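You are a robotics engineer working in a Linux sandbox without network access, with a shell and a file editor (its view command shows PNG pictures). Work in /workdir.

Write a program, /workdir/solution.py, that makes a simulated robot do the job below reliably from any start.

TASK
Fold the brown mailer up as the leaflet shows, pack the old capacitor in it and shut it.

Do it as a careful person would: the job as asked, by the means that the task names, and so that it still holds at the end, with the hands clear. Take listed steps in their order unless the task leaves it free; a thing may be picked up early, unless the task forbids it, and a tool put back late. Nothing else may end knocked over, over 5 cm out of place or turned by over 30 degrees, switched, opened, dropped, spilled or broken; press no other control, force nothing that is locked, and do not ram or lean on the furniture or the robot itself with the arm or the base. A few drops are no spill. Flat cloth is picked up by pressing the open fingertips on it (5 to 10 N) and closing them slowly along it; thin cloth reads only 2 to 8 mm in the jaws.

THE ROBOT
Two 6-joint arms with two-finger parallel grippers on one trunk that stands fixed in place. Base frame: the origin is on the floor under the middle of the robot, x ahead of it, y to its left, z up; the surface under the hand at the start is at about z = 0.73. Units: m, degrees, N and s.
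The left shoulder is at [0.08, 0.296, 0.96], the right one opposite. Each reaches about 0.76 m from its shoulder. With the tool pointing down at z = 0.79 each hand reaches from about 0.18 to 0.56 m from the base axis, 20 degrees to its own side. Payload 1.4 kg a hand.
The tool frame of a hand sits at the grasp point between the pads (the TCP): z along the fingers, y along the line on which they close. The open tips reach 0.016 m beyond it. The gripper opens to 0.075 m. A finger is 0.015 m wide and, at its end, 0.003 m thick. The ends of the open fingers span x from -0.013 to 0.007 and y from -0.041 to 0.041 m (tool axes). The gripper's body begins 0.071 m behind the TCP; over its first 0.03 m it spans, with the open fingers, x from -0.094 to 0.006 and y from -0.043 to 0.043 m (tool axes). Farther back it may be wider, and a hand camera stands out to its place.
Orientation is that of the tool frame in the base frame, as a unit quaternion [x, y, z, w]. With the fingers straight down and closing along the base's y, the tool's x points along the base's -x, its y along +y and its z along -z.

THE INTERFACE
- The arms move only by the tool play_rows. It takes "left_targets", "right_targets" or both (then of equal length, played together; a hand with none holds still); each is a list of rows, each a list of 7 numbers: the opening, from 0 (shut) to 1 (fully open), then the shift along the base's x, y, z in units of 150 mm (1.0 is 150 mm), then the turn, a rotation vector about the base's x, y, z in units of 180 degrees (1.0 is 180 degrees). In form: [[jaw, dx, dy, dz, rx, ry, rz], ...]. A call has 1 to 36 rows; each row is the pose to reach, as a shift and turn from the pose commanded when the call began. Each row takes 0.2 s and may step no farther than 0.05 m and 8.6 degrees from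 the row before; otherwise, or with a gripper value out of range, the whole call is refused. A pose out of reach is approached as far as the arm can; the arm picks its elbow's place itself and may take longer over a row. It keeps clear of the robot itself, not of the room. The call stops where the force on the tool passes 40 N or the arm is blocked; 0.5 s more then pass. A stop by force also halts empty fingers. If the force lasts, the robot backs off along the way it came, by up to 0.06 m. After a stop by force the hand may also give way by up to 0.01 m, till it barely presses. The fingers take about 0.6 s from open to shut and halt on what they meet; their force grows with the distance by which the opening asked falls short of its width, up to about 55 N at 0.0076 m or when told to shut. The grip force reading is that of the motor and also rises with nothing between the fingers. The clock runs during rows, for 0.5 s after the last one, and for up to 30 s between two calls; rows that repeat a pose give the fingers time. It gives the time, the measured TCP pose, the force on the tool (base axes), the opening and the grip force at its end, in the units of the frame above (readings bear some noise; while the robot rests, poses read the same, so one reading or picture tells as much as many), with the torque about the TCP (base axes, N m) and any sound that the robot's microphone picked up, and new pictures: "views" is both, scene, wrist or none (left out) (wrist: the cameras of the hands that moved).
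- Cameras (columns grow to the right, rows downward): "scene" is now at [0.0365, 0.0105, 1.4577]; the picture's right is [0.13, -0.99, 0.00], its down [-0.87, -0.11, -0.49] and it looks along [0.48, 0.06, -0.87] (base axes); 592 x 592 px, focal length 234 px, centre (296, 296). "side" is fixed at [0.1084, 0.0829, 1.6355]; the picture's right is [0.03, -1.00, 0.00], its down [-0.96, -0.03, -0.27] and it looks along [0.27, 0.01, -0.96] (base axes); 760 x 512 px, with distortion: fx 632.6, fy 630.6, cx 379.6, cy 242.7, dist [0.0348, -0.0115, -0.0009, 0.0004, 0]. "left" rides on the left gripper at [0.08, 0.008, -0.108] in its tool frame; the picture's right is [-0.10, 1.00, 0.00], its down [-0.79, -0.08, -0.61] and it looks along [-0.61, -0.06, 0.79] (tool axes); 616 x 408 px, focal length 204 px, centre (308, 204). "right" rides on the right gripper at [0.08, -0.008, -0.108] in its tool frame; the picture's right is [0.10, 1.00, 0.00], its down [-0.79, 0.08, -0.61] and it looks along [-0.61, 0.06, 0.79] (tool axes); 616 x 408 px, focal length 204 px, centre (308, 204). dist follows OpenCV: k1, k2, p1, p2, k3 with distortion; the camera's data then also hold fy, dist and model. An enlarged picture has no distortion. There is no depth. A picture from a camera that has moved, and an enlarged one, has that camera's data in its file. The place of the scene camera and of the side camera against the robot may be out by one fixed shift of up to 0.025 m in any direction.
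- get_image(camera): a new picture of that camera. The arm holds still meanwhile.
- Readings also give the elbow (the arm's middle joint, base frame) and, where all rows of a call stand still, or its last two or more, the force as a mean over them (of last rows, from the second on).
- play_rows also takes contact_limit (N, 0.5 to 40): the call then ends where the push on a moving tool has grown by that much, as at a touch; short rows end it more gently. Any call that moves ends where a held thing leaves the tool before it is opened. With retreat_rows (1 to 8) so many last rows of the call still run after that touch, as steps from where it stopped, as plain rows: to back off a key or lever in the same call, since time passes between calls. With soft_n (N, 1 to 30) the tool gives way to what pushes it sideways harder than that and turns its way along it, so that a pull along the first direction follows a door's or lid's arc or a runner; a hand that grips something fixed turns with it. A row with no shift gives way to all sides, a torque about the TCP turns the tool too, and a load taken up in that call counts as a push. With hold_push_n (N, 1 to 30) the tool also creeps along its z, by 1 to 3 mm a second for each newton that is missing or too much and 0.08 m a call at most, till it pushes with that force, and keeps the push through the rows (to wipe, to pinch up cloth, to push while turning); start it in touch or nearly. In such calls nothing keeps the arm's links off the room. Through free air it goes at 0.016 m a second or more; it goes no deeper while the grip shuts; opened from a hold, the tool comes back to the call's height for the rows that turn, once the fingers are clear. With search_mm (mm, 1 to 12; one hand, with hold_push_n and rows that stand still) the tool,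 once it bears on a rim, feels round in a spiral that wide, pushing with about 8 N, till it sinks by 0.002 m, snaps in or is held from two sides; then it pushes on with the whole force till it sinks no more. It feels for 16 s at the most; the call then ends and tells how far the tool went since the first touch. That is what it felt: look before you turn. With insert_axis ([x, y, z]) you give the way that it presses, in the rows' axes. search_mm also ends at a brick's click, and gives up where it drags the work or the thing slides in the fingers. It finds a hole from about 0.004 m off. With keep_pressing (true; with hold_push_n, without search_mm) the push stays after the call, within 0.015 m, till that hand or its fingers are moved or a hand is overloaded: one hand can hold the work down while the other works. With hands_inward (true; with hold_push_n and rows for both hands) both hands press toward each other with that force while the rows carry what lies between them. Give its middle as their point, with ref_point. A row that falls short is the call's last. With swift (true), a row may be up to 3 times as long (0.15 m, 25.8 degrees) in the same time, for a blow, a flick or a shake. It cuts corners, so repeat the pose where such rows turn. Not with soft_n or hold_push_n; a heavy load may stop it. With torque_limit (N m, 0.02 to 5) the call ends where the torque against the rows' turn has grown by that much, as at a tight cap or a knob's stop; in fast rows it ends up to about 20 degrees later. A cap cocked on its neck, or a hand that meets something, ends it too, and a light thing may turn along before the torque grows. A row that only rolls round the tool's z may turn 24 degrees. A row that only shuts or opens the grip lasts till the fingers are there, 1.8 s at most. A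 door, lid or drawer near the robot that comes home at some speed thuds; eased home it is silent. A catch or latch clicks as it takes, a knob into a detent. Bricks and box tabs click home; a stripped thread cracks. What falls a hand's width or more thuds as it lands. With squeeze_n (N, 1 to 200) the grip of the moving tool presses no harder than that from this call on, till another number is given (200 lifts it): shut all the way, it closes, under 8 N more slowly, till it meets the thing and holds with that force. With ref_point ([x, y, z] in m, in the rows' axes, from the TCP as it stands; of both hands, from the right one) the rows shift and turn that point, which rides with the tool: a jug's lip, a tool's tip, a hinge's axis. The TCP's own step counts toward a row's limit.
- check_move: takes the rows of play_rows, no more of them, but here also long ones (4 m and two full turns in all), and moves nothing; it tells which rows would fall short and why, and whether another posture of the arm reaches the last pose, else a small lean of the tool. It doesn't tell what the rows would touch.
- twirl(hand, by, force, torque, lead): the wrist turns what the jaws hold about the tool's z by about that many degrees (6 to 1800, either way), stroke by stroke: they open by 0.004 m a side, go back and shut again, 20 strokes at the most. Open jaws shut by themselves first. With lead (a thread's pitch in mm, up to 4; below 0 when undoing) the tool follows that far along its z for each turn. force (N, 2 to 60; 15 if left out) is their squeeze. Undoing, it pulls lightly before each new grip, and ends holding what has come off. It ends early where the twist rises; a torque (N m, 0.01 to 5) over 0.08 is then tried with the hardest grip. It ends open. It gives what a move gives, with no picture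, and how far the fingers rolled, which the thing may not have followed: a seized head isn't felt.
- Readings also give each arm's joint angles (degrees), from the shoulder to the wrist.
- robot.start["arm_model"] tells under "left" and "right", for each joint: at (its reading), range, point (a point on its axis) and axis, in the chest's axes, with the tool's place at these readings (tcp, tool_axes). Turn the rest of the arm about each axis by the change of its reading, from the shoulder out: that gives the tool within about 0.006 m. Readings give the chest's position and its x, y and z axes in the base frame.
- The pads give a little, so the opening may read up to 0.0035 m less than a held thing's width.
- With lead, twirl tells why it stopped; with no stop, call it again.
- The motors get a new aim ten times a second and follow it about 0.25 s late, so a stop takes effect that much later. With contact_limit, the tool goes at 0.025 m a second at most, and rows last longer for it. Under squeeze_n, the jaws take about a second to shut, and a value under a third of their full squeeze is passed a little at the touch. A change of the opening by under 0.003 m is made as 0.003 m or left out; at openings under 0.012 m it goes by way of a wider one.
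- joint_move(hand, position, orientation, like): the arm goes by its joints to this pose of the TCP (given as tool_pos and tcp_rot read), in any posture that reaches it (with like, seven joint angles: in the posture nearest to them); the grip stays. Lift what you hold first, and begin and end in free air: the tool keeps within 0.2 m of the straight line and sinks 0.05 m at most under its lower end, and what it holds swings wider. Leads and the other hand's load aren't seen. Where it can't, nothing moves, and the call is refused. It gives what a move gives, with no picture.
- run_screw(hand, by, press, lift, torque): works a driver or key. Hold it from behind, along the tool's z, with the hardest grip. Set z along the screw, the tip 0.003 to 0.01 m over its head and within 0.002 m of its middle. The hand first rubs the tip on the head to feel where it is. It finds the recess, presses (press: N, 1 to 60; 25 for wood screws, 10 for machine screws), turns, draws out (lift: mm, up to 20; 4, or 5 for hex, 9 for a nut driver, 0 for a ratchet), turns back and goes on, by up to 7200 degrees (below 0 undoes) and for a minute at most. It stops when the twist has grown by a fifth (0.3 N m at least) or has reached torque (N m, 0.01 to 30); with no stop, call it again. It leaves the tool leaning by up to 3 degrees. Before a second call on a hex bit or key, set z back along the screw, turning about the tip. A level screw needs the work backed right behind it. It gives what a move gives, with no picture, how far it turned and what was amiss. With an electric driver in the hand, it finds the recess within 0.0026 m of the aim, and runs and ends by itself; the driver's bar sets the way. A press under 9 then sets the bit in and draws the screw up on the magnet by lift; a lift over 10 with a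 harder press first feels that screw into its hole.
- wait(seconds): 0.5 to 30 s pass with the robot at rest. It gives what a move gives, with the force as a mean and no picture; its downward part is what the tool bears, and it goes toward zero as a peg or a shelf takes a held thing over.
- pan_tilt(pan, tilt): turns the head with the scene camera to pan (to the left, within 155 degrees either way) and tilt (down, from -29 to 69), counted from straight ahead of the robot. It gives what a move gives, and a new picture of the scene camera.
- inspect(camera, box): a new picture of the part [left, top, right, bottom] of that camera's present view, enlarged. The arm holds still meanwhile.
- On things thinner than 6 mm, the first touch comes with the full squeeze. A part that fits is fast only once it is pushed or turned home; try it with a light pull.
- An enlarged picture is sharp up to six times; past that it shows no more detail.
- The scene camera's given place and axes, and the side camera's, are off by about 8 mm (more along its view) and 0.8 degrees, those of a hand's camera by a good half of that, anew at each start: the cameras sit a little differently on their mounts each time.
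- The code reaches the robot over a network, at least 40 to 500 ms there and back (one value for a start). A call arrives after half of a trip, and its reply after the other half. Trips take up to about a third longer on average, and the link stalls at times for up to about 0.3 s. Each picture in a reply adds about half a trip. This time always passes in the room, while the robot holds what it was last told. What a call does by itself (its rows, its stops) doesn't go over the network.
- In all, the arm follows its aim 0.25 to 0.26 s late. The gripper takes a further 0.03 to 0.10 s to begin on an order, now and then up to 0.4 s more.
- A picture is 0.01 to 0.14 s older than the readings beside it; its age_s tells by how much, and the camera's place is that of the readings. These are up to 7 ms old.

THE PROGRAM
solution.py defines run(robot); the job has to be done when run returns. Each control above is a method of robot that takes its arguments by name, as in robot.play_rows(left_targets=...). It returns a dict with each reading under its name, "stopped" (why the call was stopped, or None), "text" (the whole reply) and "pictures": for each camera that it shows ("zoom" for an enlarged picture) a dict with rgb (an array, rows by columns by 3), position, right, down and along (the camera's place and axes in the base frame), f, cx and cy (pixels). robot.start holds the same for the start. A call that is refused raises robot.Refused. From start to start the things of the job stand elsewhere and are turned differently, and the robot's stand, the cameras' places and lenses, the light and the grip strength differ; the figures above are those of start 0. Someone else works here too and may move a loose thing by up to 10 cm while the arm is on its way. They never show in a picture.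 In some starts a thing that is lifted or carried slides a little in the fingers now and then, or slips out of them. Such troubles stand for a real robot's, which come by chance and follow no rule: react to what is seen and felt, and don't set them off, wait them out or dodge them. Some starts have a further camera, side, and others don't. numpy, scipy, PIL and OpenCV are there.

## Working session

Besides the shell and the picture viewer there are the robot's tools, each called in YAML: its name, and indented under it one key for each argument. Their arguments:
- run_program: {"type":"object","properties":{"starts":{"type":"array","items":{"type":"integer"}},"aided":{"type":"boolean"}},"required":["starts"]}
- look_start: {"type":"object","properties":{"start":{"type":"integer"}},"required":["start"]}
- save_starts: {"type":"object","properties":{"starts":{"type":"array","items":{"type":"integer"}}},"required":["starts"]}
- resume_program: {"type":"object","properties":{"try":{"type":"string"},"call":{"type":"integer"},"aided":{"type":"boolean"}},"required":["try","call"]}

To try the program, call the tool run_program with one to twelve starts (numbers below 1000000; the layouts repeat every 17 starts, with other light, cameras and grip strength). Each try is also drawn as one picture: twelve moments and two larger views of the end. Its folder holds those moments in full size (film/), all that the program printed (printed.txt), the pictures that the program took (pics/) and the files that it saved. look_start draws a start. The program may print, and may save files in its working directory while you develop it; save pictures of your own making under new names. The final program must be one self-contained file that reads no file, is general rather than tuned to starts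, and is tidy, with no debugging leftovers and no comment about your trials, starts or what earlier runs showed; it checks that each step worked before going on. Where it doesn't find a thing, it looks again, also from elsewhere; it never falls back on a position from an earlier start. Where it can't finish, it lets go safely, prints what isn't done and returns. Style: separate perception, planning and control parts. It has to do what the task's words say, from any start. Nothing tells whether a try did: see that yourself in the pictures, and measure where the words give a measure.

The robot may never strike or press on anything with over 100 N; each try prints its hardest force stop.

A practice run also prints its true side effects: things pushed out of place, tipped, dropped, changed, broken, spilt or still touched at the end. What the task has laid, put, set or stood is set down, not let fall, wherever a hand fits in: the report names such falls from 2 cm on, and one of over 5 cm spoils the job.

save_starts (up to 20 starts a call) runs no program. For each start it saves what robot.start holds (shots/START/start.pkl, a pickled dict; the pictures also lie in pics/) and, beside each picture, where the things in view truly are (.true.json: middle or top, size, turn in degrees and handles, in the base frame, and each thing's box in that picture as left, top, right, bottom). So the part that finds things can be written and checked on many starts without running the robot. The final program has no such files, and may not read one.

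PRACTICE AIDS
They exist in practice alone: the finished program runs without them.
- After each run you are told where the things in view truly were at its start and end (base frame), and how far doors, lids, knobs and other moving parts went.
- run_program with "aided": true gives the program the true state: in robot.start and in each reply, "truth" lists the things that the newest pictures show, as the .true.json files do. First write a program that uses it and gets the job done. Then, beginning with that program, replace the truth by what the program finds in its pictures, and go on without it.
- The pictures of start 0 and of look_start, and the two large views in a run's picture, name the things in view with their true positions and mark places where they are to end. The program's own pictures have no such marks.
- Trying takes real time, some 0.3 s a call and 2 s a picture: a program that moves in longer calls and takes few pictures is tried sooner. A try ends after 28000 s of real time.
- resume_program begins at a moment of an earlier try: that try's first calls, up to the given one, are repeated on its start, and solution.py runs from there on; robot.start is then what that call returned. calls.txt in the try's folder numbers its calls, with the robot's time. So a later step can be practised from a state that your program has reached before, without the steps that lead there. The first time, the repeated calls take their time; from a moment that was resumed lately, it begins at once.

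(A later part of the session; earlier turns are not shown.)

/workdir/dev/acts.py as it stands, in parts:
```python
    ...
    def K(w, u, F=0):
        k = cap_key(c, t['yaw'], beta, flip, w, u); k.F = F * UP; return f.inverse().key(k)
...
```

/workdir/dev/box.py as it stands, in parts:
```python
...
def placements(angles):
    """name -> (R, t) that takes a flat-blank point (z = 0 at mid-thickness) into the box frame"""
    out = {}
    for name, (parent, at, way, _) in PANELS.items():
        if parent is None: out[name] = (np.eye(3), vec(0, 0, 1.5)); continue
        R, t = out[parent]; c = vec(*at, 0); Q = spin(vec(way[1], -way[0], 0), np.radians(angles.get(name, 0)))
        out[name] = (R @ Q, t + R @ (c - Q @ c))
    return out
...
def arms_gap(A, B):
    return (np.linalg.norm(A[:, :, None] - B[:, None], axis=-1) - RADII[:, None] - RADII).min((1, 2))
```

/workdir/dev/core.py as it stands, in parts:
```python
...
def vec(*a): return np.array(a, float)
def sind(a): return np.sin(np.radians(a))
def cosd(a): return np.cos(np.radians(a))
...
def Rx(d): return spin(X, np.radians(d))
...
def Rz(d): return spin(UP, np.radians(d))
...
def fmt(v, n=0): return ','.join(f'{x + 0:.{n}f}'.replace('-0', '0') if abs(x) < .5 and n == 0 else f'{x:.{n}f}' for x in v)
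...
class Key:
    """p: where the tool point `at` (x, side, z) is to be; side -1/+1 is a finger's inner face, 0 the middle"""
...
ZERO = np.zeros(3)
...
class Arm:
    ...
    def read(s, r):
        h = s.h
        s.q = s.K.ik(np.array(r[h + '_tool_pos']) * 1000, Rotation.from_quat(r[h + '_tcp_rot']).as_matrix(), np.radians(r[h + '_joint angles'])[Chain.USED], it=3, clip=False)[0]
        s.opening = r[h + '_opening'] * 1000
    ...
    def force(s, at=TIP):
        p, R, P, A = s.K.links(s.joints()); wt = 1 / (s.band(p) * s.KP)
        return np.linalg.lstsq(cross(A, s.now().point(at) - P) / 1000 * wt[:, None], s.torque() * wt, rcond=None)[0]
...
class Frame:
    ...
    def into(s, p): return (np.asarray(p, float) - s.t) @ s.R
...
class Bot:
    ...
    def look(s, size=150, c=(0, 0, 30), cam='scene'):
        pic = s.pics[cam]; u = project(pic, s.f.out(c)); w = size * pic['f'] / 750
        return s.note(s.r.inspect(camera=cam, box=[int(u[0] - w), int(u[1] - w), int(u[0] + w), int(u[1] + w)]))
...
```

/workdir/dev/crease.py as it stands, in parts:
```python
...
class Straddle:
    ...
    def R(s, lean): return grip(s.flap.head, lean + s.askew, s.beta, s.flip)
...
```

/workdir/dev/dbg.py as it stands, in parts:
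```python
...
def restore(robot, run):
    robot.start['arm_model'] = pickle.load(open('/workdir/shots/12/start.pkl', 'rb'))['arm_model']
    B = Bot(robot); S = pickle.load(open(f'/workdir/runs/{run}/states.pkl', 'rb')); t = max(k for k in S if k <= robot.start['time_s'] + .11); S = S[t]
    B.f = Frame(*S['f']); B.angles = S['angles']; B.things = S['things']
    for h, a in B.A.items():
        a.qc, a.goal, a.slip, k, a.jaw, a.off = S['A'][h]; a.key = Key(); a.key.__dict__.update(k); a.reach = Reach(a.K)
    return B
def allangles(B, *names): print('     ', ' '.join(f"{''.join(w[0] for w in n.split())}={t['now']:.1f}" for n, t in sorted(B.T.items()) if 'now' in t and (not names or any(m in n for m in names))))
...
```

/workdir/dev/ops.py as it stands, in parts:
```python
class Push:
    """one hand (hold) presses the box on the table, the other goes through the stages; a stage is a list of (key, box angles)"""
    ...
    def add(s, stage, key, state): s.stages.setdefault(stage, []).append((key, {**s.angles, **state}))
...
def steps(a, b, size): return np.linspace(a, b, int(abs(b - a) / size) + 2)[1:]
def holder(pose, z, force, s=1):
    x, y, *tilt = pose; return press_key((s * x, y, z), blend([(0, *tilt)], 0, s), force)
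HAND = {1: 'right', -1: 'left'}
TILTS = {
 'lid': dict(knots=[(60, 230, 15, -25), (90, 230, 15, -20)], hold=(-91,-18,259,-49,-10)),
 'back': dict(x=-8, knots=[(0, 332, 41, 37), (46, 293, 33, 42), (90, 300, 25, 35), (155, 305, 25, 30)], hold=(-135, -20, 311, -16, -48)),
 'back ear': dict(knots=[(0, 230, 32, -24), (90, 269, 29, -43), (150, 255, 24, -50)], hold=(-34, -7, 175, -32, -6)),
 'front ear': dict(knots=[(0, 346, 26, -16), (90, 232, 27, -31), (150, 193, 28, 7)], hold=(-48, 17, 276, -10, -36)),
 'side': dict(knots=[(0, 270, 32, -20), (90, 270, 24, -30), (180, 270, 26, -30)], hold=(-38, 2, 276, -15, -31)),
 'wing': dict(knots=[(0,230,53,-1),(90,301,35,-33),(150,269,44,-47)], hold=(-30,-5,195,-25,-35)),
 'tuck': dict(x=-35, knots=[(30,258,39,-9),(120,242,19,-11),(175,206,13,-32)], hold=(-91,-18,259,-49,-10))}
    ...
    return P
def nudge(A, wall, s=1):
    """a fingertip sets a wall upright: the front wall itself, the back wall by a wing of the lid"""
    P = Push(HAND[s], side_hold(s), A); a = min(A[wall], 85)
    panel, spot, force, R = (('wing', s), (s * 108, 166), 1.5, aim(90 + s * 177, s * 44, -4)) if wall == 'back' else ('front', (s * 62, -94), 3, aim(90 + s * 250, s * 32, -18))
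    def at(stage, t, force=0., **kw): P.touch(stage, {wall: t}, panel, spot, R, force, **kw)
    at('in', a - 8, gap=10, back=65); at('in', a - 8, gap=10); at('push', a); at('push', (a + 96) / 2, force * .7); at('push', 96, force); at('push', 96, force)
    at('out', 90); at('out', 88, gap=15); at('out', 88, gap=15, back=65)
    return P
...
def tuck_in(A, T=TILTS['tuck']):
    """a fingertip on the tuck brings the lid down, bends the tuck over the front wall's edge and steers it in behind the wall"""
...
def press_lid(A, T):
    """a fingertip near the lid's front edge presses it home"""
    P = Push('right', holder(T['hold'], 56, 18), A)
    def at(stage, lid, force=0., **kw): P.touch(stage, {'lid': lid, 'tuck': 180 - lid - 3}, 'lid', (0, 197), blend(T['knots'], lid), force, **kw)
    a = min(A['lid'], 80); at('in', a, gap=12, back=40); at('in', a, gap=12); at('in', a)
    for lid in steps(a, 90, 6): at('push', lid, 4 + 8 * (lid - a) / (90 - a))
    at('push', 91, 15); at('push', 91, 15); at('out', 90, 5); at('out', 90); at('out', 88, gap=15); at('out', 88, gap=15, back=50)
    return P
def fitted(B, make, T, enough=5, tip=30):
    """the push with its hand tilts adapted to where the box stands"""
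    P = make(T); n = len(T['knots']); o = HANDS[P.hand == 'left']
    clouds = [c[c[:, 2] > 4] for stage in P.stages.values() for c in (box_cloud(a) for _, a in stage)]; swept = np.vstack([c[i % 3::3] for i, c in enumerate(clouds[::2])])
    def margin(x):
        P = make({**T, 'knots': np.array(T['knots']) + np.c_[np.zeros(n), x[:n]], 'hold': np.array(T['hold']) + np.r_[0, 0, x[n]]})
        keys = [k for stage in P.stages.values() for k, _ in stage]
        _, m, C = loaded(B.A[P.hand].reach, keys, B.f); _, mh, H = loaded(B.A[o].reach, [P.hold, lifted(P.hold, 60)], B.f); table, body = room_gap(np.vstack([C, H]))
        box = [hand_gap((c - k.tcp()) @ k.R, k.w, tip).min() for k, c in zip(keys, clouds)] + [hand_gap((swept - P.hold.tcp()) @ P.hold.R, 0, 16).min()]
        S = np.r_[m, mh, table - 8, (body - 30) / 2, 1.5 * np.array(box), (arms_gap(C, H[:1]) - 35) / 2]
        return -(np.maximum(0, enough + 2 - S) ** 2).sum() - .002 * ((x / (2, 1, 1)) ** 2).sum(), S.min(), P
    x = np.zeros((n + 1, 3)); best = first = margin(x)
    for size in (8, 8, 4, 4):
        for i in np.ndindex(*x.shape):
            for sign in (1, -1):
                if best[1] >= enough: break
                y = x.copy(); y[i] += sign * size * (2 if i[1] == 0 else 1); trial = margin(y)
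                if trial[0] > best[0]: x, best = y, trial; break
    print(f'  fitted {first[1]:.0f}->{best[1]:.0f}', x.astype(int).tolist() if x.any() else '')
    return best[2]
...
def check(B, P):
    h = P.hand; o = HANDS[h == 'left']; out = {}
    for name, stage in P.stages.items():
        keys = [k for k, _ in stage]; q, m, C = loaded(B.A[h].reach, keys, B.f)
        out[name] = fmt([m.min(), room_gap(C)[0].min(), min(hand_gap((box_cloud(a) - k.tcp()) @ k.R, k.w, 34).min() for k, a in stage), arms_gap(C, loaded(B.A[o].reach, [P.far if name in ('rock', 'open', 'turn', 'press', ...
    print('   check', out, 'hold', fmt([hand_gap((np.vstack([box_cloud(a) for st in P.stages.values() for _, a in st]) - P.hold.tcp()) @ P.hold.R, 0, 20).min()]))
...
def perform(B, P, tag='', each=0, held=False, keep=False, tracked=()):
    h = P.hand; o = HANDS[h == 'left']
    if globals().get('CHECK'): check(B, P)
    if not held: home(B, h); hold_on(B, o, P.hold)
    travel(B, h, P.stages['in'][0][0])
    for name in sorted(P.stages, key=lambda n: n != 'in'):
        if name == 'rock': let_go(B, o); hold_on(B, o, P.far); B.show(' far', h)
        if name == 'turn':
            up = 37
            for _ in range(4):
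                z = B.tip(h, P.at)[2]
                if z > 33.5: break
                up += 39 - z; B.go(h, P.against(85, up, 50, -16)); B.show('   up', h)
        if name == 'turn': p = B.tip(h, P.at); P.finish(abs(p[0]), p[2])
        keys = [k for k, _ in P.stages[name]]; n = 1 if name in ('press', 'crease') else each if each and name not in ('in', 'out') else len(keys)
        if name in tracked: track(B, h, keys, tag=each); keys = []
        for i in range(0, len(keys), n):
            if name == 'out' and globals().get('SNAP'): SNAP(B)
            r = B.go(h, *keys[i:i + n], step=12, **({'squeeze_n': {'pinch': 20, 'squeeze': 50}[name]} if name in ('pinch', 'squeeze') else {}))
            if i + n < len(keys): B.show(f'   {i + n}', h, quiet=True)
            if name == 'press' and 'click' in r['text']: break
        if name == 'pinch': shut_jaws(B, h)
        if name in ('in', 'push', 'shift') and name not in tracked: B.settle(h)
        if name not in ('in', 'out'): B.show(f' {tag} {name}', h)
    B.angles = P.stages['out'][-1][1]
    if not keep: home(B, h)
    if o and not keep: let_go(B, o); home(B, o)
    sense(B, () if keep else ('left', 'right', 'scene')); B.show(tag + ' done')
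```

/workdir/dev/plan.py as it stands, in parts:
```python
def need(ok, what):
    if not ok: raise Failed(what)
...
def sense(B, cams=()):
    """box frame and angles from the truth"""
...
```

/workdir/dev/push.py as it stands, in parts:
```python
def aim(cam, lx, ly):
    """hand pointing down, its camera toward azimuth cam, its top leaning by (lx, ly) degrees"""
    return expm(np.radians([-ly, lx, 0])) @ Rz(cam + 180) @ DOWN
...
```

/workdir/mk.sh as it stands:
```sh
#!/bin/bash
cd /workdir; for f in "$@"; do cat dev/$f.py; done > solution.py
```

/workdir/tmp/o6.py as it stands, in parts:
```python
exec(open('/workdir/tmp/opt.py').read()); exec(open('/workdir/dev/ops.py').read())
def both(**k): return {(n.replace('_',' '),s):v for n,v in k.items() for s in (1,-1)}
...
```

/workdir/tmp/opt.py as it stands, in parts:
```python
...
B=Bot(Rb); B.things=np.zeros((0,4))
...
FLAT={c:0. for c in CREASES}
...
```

View /workdir/tmp/a.png

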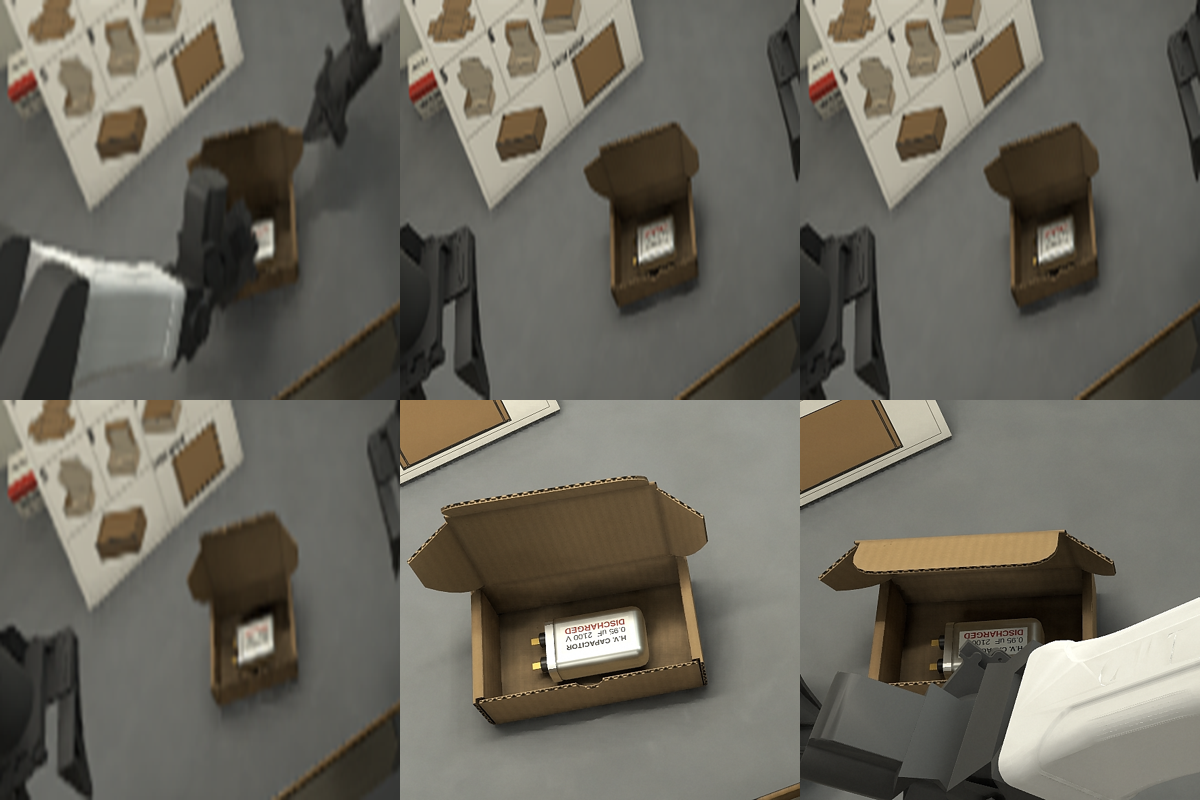

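```bash
cd /workdir
python3 - <<'P'
s=open('dev/ops.py').read()
s=s.replace("def nudge(A,","""def fold_wing(A, s, T):
    \"\"\"one finger passes behind the lid, the other swings the wing round; then the jaws crease it against the lid\"\"\"
    P = Push(HAND[s], holder(T['hold'], 35, 17, s), A); K = np.array(T['knots'], float); a = A['wing', s]
    def at(stage, wing, x, depth, w, force=(0, 0), finger=1, back=0.):
        state = {('wing', s): wing, 'lid': A['lid'] + 1.6 * force[1]}; Q, t = placements({**A, **state})['lid']
        yaw, lean, twist = [np.interp(wing, K[:, 0], K[:, i]) for i in (1, 2, 3)]; R = Rx(twist) @ Rz(s * yaw) @ aim(90 + 90 * s, s * lean, 0)
        key = Key(t + Q @ vec(s * x, 152, depth) - back * R[:, 2], R, w, Q @ vec(-s * force[0], 0, force[1]), (6, -finger * np.sign(R[1, 1]), 16), ZERO); P.add(stage, key, state)
    def arc(stage, t, force=0., gap=0., **kw):
        r = 29 - 4 * t / 90; at(stage, t, 81.7 + r * cosd(t) + (1.5 + gap) * sind(t), r * sind(t) - (1.5 + gap) * cosd(t) - 3, 40, (force * sind(t), force * cosd(t)), **kw)
    arc('in', a, gap=12, back=50); arc('in', a, gap=12); arc('in', a, gap=2)
    for t in steps(a, 90, 15): arc('push', t, (4 + t / 90) * min(1, .4 + (t - a) / 40))
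    for wing, x, w in ((110, 72, 38), (128, 60, 35), (140, 48, 32), (142, 42, 30)): at('push', wing, x, -4, w, (5, 0), -1)
    for w in (22, 14, 14, 14): at('clamp', 160, 42, -2, w, (0, 0), -1)
    for wing, w in ((155, 22), (145, 29), (135, 35), (122, 41), (105, 46), (90, 50), (88, 58), (88, 70)): at('out', wing, 42, -3 - (w > 55) * 6, w, (0, 0), -1)
    at('out', 88, 80, -10, 70, (0, 0), -1); at('out', 88, 100, -10, 70, (0, 0), -1, 30)
    return P
def nudge(A,""")
s=s.replace(" 'wing': dict(knots=[(0,230,53,-1),(90,301,35,-33),(150,269,44,-47)], hold=(-30,-5,195,-25,-35)),"," 'wing': dict(knots=[(0,0,50,0),(90,0,50,0),(150,0,50,0)], hold=(-30,-5,195,-25,-35)),")
s=s.replace("{'pinch': 20, 'squeeze': 50}[name]} if name in ('pinch', 'squeeze')","{'pinch': 20, 'squeeze': 50, 'clamp': 25}[name]} if name in ('pinch', 'squeeze', 'clamp')")
open('dev/ops.py','w').write(s)
P
cat > tmp/t1.py <<'P'
exec(open('/workdir/tmp/opt.py').read()); exec(open('/workdir/dev/ops.py').read())
def both(**k): return {(n.replace('_',' '),s):v for n,v in k.items() for s in (1,-1)}
A4={**FLAT,'front':90,'back':90,'tuck':29,**both(outer=90,top=90,inner=90,back_ear=90,front_ear=90)}
for fr in (Frame([427,2,730],-100),Frame([420,0,730],-90),Frame([390,0,730],-90)):
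  B.f=fr
  for s in (1,-1):
   for lean in (45,55,65):
    T={**TILTS['wing'],'knots':[(t,0,lean,0) for t in (0,90,150)]}
    print(fr.t,fr.yaw,s,lean,end=''); check(B,fold_wing(A4,s,T))
P
python3 tmp/t1.py
```

```text
[427.   2. 730.] -100 1 45   check {'in': '11,94,7,158', 'push': '-4,92,4,82', 'clamp': '-4,94,2,84', 'out': '-5,94,2,72'} hold 13
[427.   2. 730.] -100 1 55   check {'in': '10,71,11,160', 'push': '-7,69,4,85', 'clamp': '-7,71,2,86', 'out': '-8,71,2,75'} hold 13
[427.   2. 730.] -100 1 65   check {'in': '3,48,14,161', 'push': '-14,46,4,86', 'clamp': '-14,48,2,88', 'out': '-15,48,3,76'} hold 13
[427.   2. 730.] -100 -1 45   check {'in': '-1,94,7,158', 'push': '10,92,4,82', 'clamp': '21,94,2,84', 'out': '22,94,2,72'} hold 13
[427.   2. 730.] -100 -1 55   check {'in': '-3,71,12,160', 'push': '8,69,4,85', 'clamp': '13,71,2,86', 'out': '13,71,2,75'} hold 13
[427.   2. 730.] -100 -1 65   check {'in': '-12,48,14,161', 'push': '3,46,4,86', 'clamp': '3,48,2,88', 'out': '3,48,3,76'} hold 13
[420.   0. 730.] -90 1 45   check {'in': '22,94,7,158', 'push': '10,92,4,82', 'clamp': '10,94,2,84', 'out': '9,94,2,72'} hold 13
[420.   0. 730.] -90 1 55   check {'in': '13,71,11,160', 'push': '9,69,4,85', 'clamp': '9,71,2,86', 'out': '8,71,2,75'} hold 13
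[420.   0. 730.] -90 1 65   check {'in': '3,48,14,161', 'push': '3,46,4,86', 'clamp': '5,48,2,88', 'out': '3,48,3,76'} hold 13
[420.   0. 730.] -90 -1 45   check {'in': '22,94,7,158', 'push': '10,92,4,82', 'clamp': '10,94,2,84', 'out': '9,94,2,72'} hold 13
[420.   0. 730.] -90 -1 55   check {'in': '13,71,12,160', 'push': '9,69,4,85', 'clamp': '9,71,2,86', 'out': '8,71,2,75'} hold 13
[420.   0. 730.] -90 -1 65   check {'in': '3,48,14,161', 'push': '3,46,4,86', 'clamp': '5,48,2,88', 'out': '3,48,3,76'} hold 13
[390.   0. 730.] -90 1 45   check {'in': '23,94,7,158', 'push': '8,92,4,82', 'clamp': '9,94,2,84', 'out': '8,94,2,72'} hold 13
[390.   0. 730.] -90 1 55   check {'in': '13,71,11,160', 'push': '7,69,4,85', 'clamp': '8,71,2,86', 'out': '7,71,2,75'} hold 13
[390.   0. 730.] -90 1 65   check {'in': '3,48,14,161', 'push': '3,46,4,86', 'clamp': '4,48,2,88', 'out': '3,48,3,76'} hold 13
[390.   0. 730.] -90 -1 45   check {'in': '23,94,7,158', 'push': '8,92,4,82', 'clamp': '9,94,2,84', 'out': '8,94,2,72'} hold 13
[390.   0. 730.] -90 -1 55   check {'in': '13,71,12,160', 'push': '8,69,4,85', 'clamp': '8,71,2,86', 'out': '7,71,2,75'} hold 13
[390.   0. 730.] -90 -1 65   check {'in': '3,48,14,161', 'push': '3,46,4,86', 'clamp': '4,48,2,88', 'out': '3,48,3,76'} hold 13
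```

```bash
cd /workdir && python3 - <<'P'
s=open('dev/ops.py').read()
s=s.replace("""        S = np.r_[m, mh, table - 8, (body - 30) / 2, 1.5 * np.array(box), (arms_gap(C, H[:1]) - 35) / 2]
""","""        box = 1.5 * np.array(box); meant.append(np.maximum(0, enough + 2 - box))
        S = np.r_[m, mh, table - 8, (body - 30) / 2, box + meant[0], (arms_gap(C, H[:1]) - 35) / 2]
""").replace("P = make(T); n = len(T['knots']);","P = make(T); meant = []; n = len(T['knots']);")
s=s.replace("yaw, lean, twist = [np.interp(wing, K[:, 0], K[:, i]) for i in (1, 2, 3)]","yaw, lean, twist = [np.interp(wing, K[:, 0], K[:, i]) for i in (1, 2, 3)]; yaw /= 2")
open('dev/ops.py','w').write(s)
P
cat > dev/e2.py <<'P'
def run(robot):
    t0=time.time(); B=restore(robot,'068_start12'); sense(B); globals()['CHECK']=1
    for s in (-1,1): perform(B,fitted(B,lambda T:fold_wing(B.angles,s,T),TILTS['wing']),'wing',2)
    B.look(170)
P
./mk.sh core box plan crease push acts ops dbg e2
```

```text
(no output)
```

resume_program:
  try: "068_start12"
  call: 404
  aided: true

```text
start 12: the program ran to its end; ended at 944 s after 55 calls; force stops 0; side effects: none; picture: runs/071_start12/film.png
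truly, at the start (base frame, m): brown mailer middle [0.408, -0.046, 0.731], turned -96.0 degrees; old capacitor middle [0.505, -0.298, 0.746], turned -76.0 degrees; brown mailer inside top [0.412, -0.046, 0.733], turned -96.0 degrees; brown mailer left front ear middle [0.343, 0.076, 0.731], turned to -0.0 degrees (shut 90.0, open 0.0); brown mailer left outer wall middle [0.421, 0.073, 0.731], turned to -0.0 degrees (shut 90.0, open 0.0); brown mailer front wall middle [0.329, -0.037, 0.731], turned to 0.0 degrees (shut 90.0, open 0.0); brown mailer left wall top middle [0.424, 0.101, 0.731], turned to 0.0 degrees (shut 90.0, open 0.0); brown mailer left inner wall middle [0.427, 0.129, 0.731], turned to 0.0 degrees (shut 90.0, open 0.0); brown mailer left back ear middle [0.498, 0.059, 0.731], turned to 0.0 degrees (shut 90.0, open 0.0); brown mailer right inner wall middle [0.389, -0.221, 0.731], turned to 0.0 degrees (shut 90.0, open 0.0); brown mailer right front ear middle [0.318, -0.15, 0.731], turned to -0.0 degrees (shut 90.0, open 0.0); brown mailer right wall top middle [0.392, -0.193, 0.731], turned to 0.0 degrees (shut 90.0, open 0.0); brown mailer back wall middle [0.487, -0.054, 0.731], turned to -0.0 degrees (shut 90.0, open 0.0); brown mailer right outer wall middle [0.395, -0.164, 0.731], turned to -0.0 degrees (shut 90.0, open 0.0); brown mailer right back ear middle [0.473, -0.167, 0.731], turned to 0.0 degrees (shut 90.0, open 0.0); brown mailer left lid wing middle [0.577, 0.037, 0.731], turned to 0.0 degrees (shut 90.0, open 0.0)
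truly, at the end (base frame, m): brown mailer middle [0.414, 0.015, 0.731], turned -107.0 degrees; old capacitor middle [0.4, 0.007, 0.749], turned 55.0 degrees; brown mailer inside top [0.418, 0.014, 0.733], turned -107.0 degrees; brown mailer right lid wing middle [0.427, -0.09, 0.836], turned to 37.6 degrees (shut 90.0, open 0.0); brown mailer left wall top middle [0.441, 0.101, 0.783], turned to 84.2 degrees (shut 90.0, open 0.0); brown mailer left lid wing middle [0.472, 0.082, 0.836], turned to 93.2 degrees (shut 90.0, open 0.0); brown mailer right wall top middle [0.388, -0.071, 0.782], turned to 92.5 degrees (shut 90.0, open 0.0); brown mailer left outer wall middle [0.442, 0.105, 0.757], turned to 89.5 degrees (shut 90.0, open 0.0); brown mailer left inner wall middle [0.44, 0.098, 0.758], turned to 94.9 degrees (shut 90.0, open 0.0); brown mailer right outer wall middle [0.387, -0.074, 0.757], turned to 89.5 degrees (shut 90.0, open 0.0); brown mailer right front ear middle [0.358, -0.062, 0.756], turned to 89.5 degrees (shut 90.0, open 0.0); brown mailer right inner wall middle [0.389, -0.067, 0.757], turned to 86.7 degrees (shut 90.0, open 0.0); brown mailer tuck flap middle [0.455, 0.003, 0.906], turned to 30.7 degrees (shut 90.0, open 0.0); brown mailer front wall middle [0.362, 0.031, 0.757], turned to 89.1 degrees (shut 90.0, open 0.0); brown mailer lid middle [0.466, -0.001, 0.835], turned to -0.9 degrees (shut 90.0, open 0.0); brown mailer back wall middle [0.466, -0.001, 0.757], turned to 90.7 degrees (shut 90.0, open 0.0)
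truly, parts that move: brown mailer left front ear turns from 90 (shut) to 0 (open) degrees: -0 at the start, -0 to -0 on the way, -0 at the end; brown mailer left outer wall turns from 90 (shut) to 0 (open) degrees: -0 at the start, -0 to 89.5 on the way, 89.5 at the end; brown mailer front wall turns from 90 (shut) to 0 (open) degrees: 0 at the start, 0 to 89.5 on the way, 89.1 at the end; brown mailer left wall top turns from 90 (shut) to 0 (open) degrees: 0 at the start, 0 to 84.3 on the way, 84.2 at the end; brown mailer left inner wall turns from 90 (shut) to 0 (open) degrees: 0 at the start, 0 to 94.9 on the way, 94.9 at the end; brown mailer left back ear turns from 90 (shut) to 0 (open) degrees: 0 at the start, 0 to 0 on the way, 0 at the end; brown mailer right inner wall turns from 90 (shut) to 0 (open) degrees: 0 at the start, 0 to 86.7 on the way, 86.7 at the end; brown mailer right front ear turns from 90 (shut) to 0 (open) degrees: -0 at the start, -0 to 89.5 on the way, 89.5 at the end
  fitted -2->7 [[-16, 0, 0], [0, 0, 0], [0, 0, 0], [0, 0, 0]]
   check {'in': '12,82,9,156', 'push': '14,80,4,82', 'clamp': '18,82,2,83', 'out': '18,82,1,72'} hold 14
   2 p -104,33,94 e 3,-6,-4 F 1,-6,0 w 40 | bw=92 fw=89 liw=95 llw=30 low=90 lwt=84 l=11 riw=87 rlw=38 row=90 rwt=93 tf=29 @863
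   4 p -92,22,92 e 8,-8,-5 F 1,-5,1 w 40 | llw=72 l=5 @864
   6 p -76,19,92 e 13,-9,-6 F 1,-3,1 w 40 | llw=102 l=0 @866
   8 p -61,53,95 e 11,-2,-5 F 1,-3,1 w 37 | llw=122 @867
  NOTE ['lt']
   10 p -39,55,98 e 9,0,-2 F 2,-3,1 w 32 | llw=137 box -5,-6,2 y-5 t0 @871
 wing push p -38,54,100 e 4,-1,0 F 0,-2,2 w 29 | llw=141 box -6,-6,1 y-4 t0 @875
   2 p -39,54,101 e 3,1,1 F -1,-1,0 w 12 | bw=90 llw=168 l=-2 box -7,-7,1 y-3 t0 @876
 wing clamp p -39,54,101 e 3,1,1 F -1,-1,0 w 12 |  box -7,-7,1 y-3 t0 @878
wing done | llw=93 @896
  fitted -12->8 [[48, 0, 8], [48, 4, 16], [24, 0, 0], [0, 0, 0]]
   check {'in': '20,87,16,142', 'push': '11,75,7,93', 'clamp': '8,82,3,93', 'out': '8,71,7,91'} hold 14
   2 p 86,25,106 e -9,-9,7 F -3,0,0 w 41 | fw=87 l=0 rlw=44 tf=32 box -0,-3,17 y-0 t17 @915
   4 p 69,31,111 e -14,-3,11 F -1,0,0 w 41 | rlw=38 box -0,-3,17 y-0 t17 @916
 wing push p 39,65,104 e -3,5,5 F 2,-2,-1 w 32 |  box -0,-3,16 y-0 t16 @922
 wing clamp p 41,57,97 e -1,-1,-2 F 1,0,0 w 14 |  box -0,-3,16 y-0 t16 @924
  NOTE ['the left forearm leant on something, up to 4 N']
wing done | fw=89 @942
```

View /workdir/runs/071_start12/film.png

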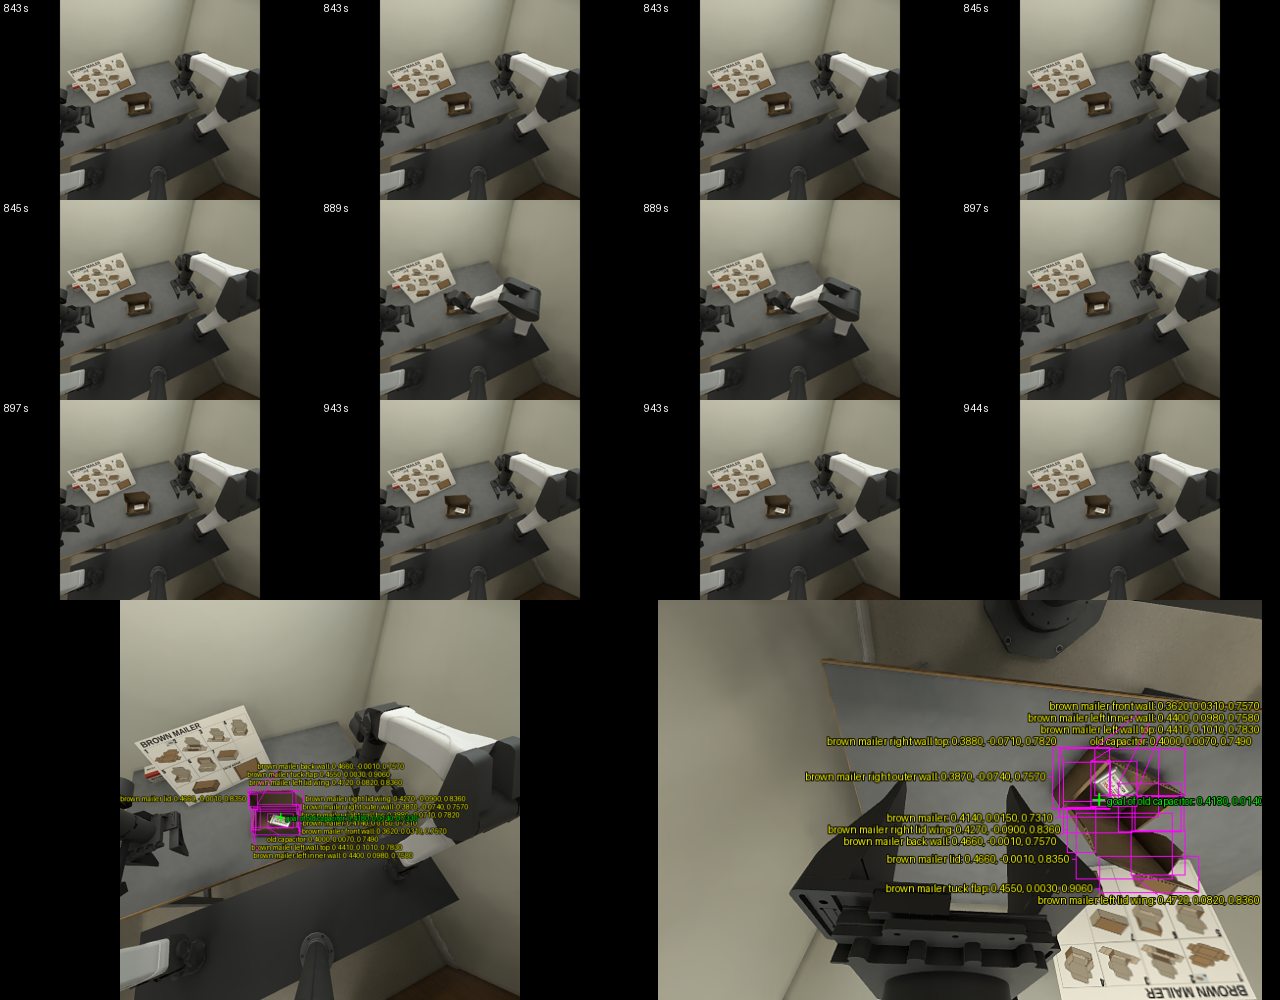

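```bash
cd /workdir && cat > dev/e2.py <<'P'
def run(robot):
    t0=time.time(); B=restore(robot,'068_start12'); sense(B); globals()['CHECK']=1
    for s in (-1,1):
        c=B.f.into(np.array(B.T['old capacitor']['centre'])*1000); print('cap',fmt(c))
        T={**TILTS['wing'],'hold':(s*c[0],c[1],195,-30,-30)}
        perform(B,fitted(B,lambda T:fold_wing(B.angles,s,T),T),'wing',4); need(B.angles['wing',s]>80,'wing')
    B.look(170); globals()['SNAP']=lambda B:B.look(120)
    perform(B,fitted(B,lambda T:tuck_in(B.angles,T),TILTS['tuck'],tip=26),'tuck',1,keep=True); allangles(B)
    B.look(170)
    if B.angles['lid']>62:
        perform(B,fitted(B,lambda T:press_lid(B.angles,T),TILTS['lid']),'lid',1,held=True); allangles(B); B.look(170)
P
./mk.sh core box plan crease push acts ops dbg e2
```

```text
(no output)
```

resume_program:
  try: "068_start12"
  call: 404
  aided: true

```text
start 12: the program ran to its end; ended at 980 s after 75 calls; force stops 0; side effects: none; picture: runs/072_start12/film.png
truly, at the start (base frame, m): brown mailer middle [0.408, -0.046, 0.731], turned -96.0 degrees; old capacitor middle [0.505, -0.298, 0.746], turned -76.0 degrees; brown mailer inside top [0.412, -0.046, 0.733], turned -96.0 degrees; brown mailer left front ear middle [0.343, 0.076, 0.731], turned to -0.0 degrees (shut 90.0, open 0.0); brown mailer left outer wall middle [0.421, 0.073, 0.731], turned to -0.0 degrees (shut 90.0, open 0.0); brown mailer front wall middle [0.329, -0.037, 0.731], turned to 0.0 degrees (shut 90.0, open 0.0); brown mailer left wall top middle [0.424, 0.101, 0.731], turned to 0.0 degrees (shut 90.0, open 0.0); brown mailer left inner wall middle [0.427, 0.129, 0.731], turned to 0.0 degrees (shut 90.0, open 0.0); brown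 mailer left back ear middle [0.498, 0.059, 0.731], turned to 0.0 degrees (shut 90.0, open 0.0); brown mailer right inner wall middle [0.389, -0.221, 0.731], turned to 0.0 degrees (shut 90.0, open 0.0); brown mailer right front ear middle [0.318, -0.15, 0.731], turned to -0.0 degrees (shut 90.0, open 0.0); brown mailer right wall top middle [0.392, -0.193, 0.731], turned to 0.0 degrees (shut 90.0, open 0.0); brown mailer back wall middle [0.487, -0.054, 0.731], turned to -0.0 degrees (shut 90.0, open 0.0); brown mailer right outer wall middle [0.395, -0.164, 0.731], turned to -0.0 degrees (shut 90.0, open 0.0); brown mailer right back ear middle [0.473, -0.167, 0.731], turned to 0.0 degrees (shut 90.0, open 0.0); brown mailer left lid wing middle [0.577, 0.037, 0.731], turned to 0.0 degrees (shut 90.0, open 0.0)
truly, at the end (base frame, m): brown mailer middle [0.483, -0.035, 0.731], turned -134.0 degrees; old capacitor middle [0.479, -0.03, 0.749], turned 47.0 degrees; brown mailer inside top [0.486, -0.038, 0.733], turned -134.0 degrees; brown mailer tuck flap middle [0.447, -0.001, 0.853], turned to 30.8 degrees (shut 90.0, open 0.0); brown mailer front wall middle [0.443, 0.003, 0.757], turned to 89.6 degrees (shut 90.0, open 0.0); brown mailer left inner wall middle [0.542, 0.028, 0.758], turned to 95.0 degrees (shut 90.0, open 0.0); brown mailer left outer wall middle [0.547, 0.033, 0.757], turned to 89.5 degrees (shut 90.0, open 0.0); brown mailer left wall top middle [0.545, 0.03, 0.783], turned to 84.2 degrees (shut 90.0, open 0.0); brown mailer left lid wing middle [0.539, 0.024, 0.803], turned to 92.0 degrees (shut 90.0, open 0.0); brown mailer right lid wing middle [0.426, -0.094, 0.803], turned to 89.7 degrees (shut 90.0, open 0.0); brown mailer lid middle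 [0.492, -0.044, 0.816], turned to 48.9 degrees (shut 90.0, open 0.0); brown mailer right wall top middle [0.42, -0.1, 0.782], turned to 92.5 degrees (shut 90.0, open 0.0); brown mailer right inner wall middle [0.423, -0.097, 0.757], turned to 86.7 degrees (shut 90.0, open 0.0); brown mailer right outer wall middle [0.418, -0.102, 0.757], turned to 89.5 degrees (shut 90.0, open 0.0); brown mailer back wall middle [0.521, -0.072, 0.757], turned to 91.3 degrees (shut 90.0, open 0.0); leaflet middle [0.764, 0.195, 0.863], turned -77.0 degrees
truly, parts that move: brown mailer left front ear turns from 90 (shut) to 0 (open) degrees: -0 at the start, -0 to -0 on the way, -0 at the end; brown mailer left outer wall turns from 90 (shut) to 0 (open) degrees: -0 at the start, -0 to 89.5 on the way, 89.5 at the end; brown mailer front wall turns from 90 (shut) to 0 (open) degrees: 0 at the start, 0 to 89.6 on the way, 89.6 at the end; brown mailer left wall top turns from 90 (shut) to 0 (open) degrees: 0 at the start, 0 to 84.3 on the way, 84.2 at the end; brown mailer left inner wall turns from 90 (shut) to 0 (open) degrees: 0 at the start, 0 to 95 on the way, 95 at the end; brown mailer left back ear turns from 90 (shut) to 0 (open) degrees: 0 at the start, 0 to 0 on the way, 0 at the end; brown mailer right inner wall turns from 90 (shut) to 0 (open) degrees: 0 at the start, 0 to 86.7 on the way, 86.7 at the end; brown mailer right front ear turns from 90 (shut) to 0 (open) degrees: -0 at the start, -0 to 89.5 on the way, 89.5 at the end
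cap -3,-3,19
  fitted -2->7 [[-16, 0, 0], [0, 0, 0], [0, 0, 0], [0, 0, 0]]
   check {'in': '12,82,9,133', 'push': '14,80,4,61', 'clamp': '18,82,2,63', 'out': '18,82,1,50'} hold 11
   4 p -93,24,93 e 6,-7,-4 F 2,-4,0 w 40 | bw=92 fw=89 liw=95 llw=68 low=90 lwt=84 l=6 riw=87 rlw=38 row=90 rwt=93 tf=29 @864
   8 p -59,53,95 e 13,-3,-5 F 1,-3,1 w 37 | llw=123 l=2 @866
 wing push p -32,52,98 e 10,-3,-2 F -6,-6,2 w 29 | llw=142 @870
  NOTE ['lt']
 wing clamp p -34,54,100 e 8,0,0 F -3,-1,1 w 14 | llw=166 @875
wing done | llw=92 l=-1 @894
cap -1,-6,19
  fitted -7->4 [[-8, 0, 8], [16, 0, 12], [24, 0, 4], [0, 0, 0]]
   check {'in': '9,80,13,124', 'push': '10,77,5,74', 'clamp': '14,81,4,75', 'out': '7,72,1,64'} hold 15
   4 p 77,26,102 e -6,-6,2 F -3,0,-1 w 40 | rlw=100 @914
 wing push p 35,57,106 e -7,-1,6 F 1,0,0 w 30 | rlw=144 @919
 wing clamp p 37,54,105 e -5,-3,6 F 3,-1,1 w 13 | l=3 rlw=167 @921
wing done | l=0 rlw=90 @940
  fitted -1->9 [[0, 0, 0], [16, 8, 8], [16, -8, -8], [0, 0, 0]]
   check {'in': '15,229,12,103', 'push': '21,108,12,82', 'bend': '19,103,11,74', 'enter': '14,101,13,74', 'out': '11,107,13,76'} hold 14
   1 p -34,8,179 e 1,0,-1 F -1,-1,-3 | l=12 rfe=90 tf=37 @954
   2 p -32,-28,155 e 3,-4,-8 F 0,-1,-3 | l=30 tf=41 @955
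   3 p -32,-48,133 e 3,0,-6 F 0,-1,-3 | l=42 @957
   4 p -30,-67,103 e 5,-1,-8 F -1,0,-4 | l=57 @958
   5 p -30,-76,74 e 5,1,-8 F -2,1,-4 | l=71 @960
 tuck push p -30,-80,43 e 5,1,-8 F -1,0,-1 | l=85 tf=37 @963
   1 p -31,-32,50 e 4,45,6 F 0,2,-2 | l=82 box 21,32,1 y-20 t0 @965
   2 p -28,1,64 e 7,73,24 F 1,0,2 | l=76 tf=35 box 40,48,1 y-34 t0 @966
   3 p -30,4,78 e 5,72,33 F 2,-2,4 | l=70 box 40,48,1 y-34 t0 @968
   4 p -28,5,85 e 7,68,29 F 2,-2,3 | l=67 box 40,48,1 y-34 t0 @969
   5 p -24,6,92 e 11,63,23 F 1,-1,1 | l=64 box 40,48,1 y-34 t0 @970
   6 p -21,8,96 e 14,58,18 F 2,-1,2 | l=63 box 40,48,1 y-34 t0 @971
 tuck bend p -22,8,98 e 13,55,21 F 1,-1,1 |  box 40,48,1 y-34 t0 @972
   1 p -22,4,89 e 13,53,19 F 1,-1,1 | l=67 box 40,48,1 y-34 t0 @973
   2 p -22,1,85 e 13,53,22 F 1,-1,2 | l=68 box 40,48,1 y-34 t0 @974
 tuck enter p -23,-3,77 e 12,51,21 F 0,-1,0 | l=72 box 40,48,1 y-34 t0 @975
tuck done | l=49 tf=31 @979
      bw=91.3 fw=89.6 liw=95.0 llw=92.0 low=89.5 lwt=84.2 l=48.9 rfe=89.5 riw=86.7 rlw=89.7 row=89.5 rwt=92.5 tf=30.8
```

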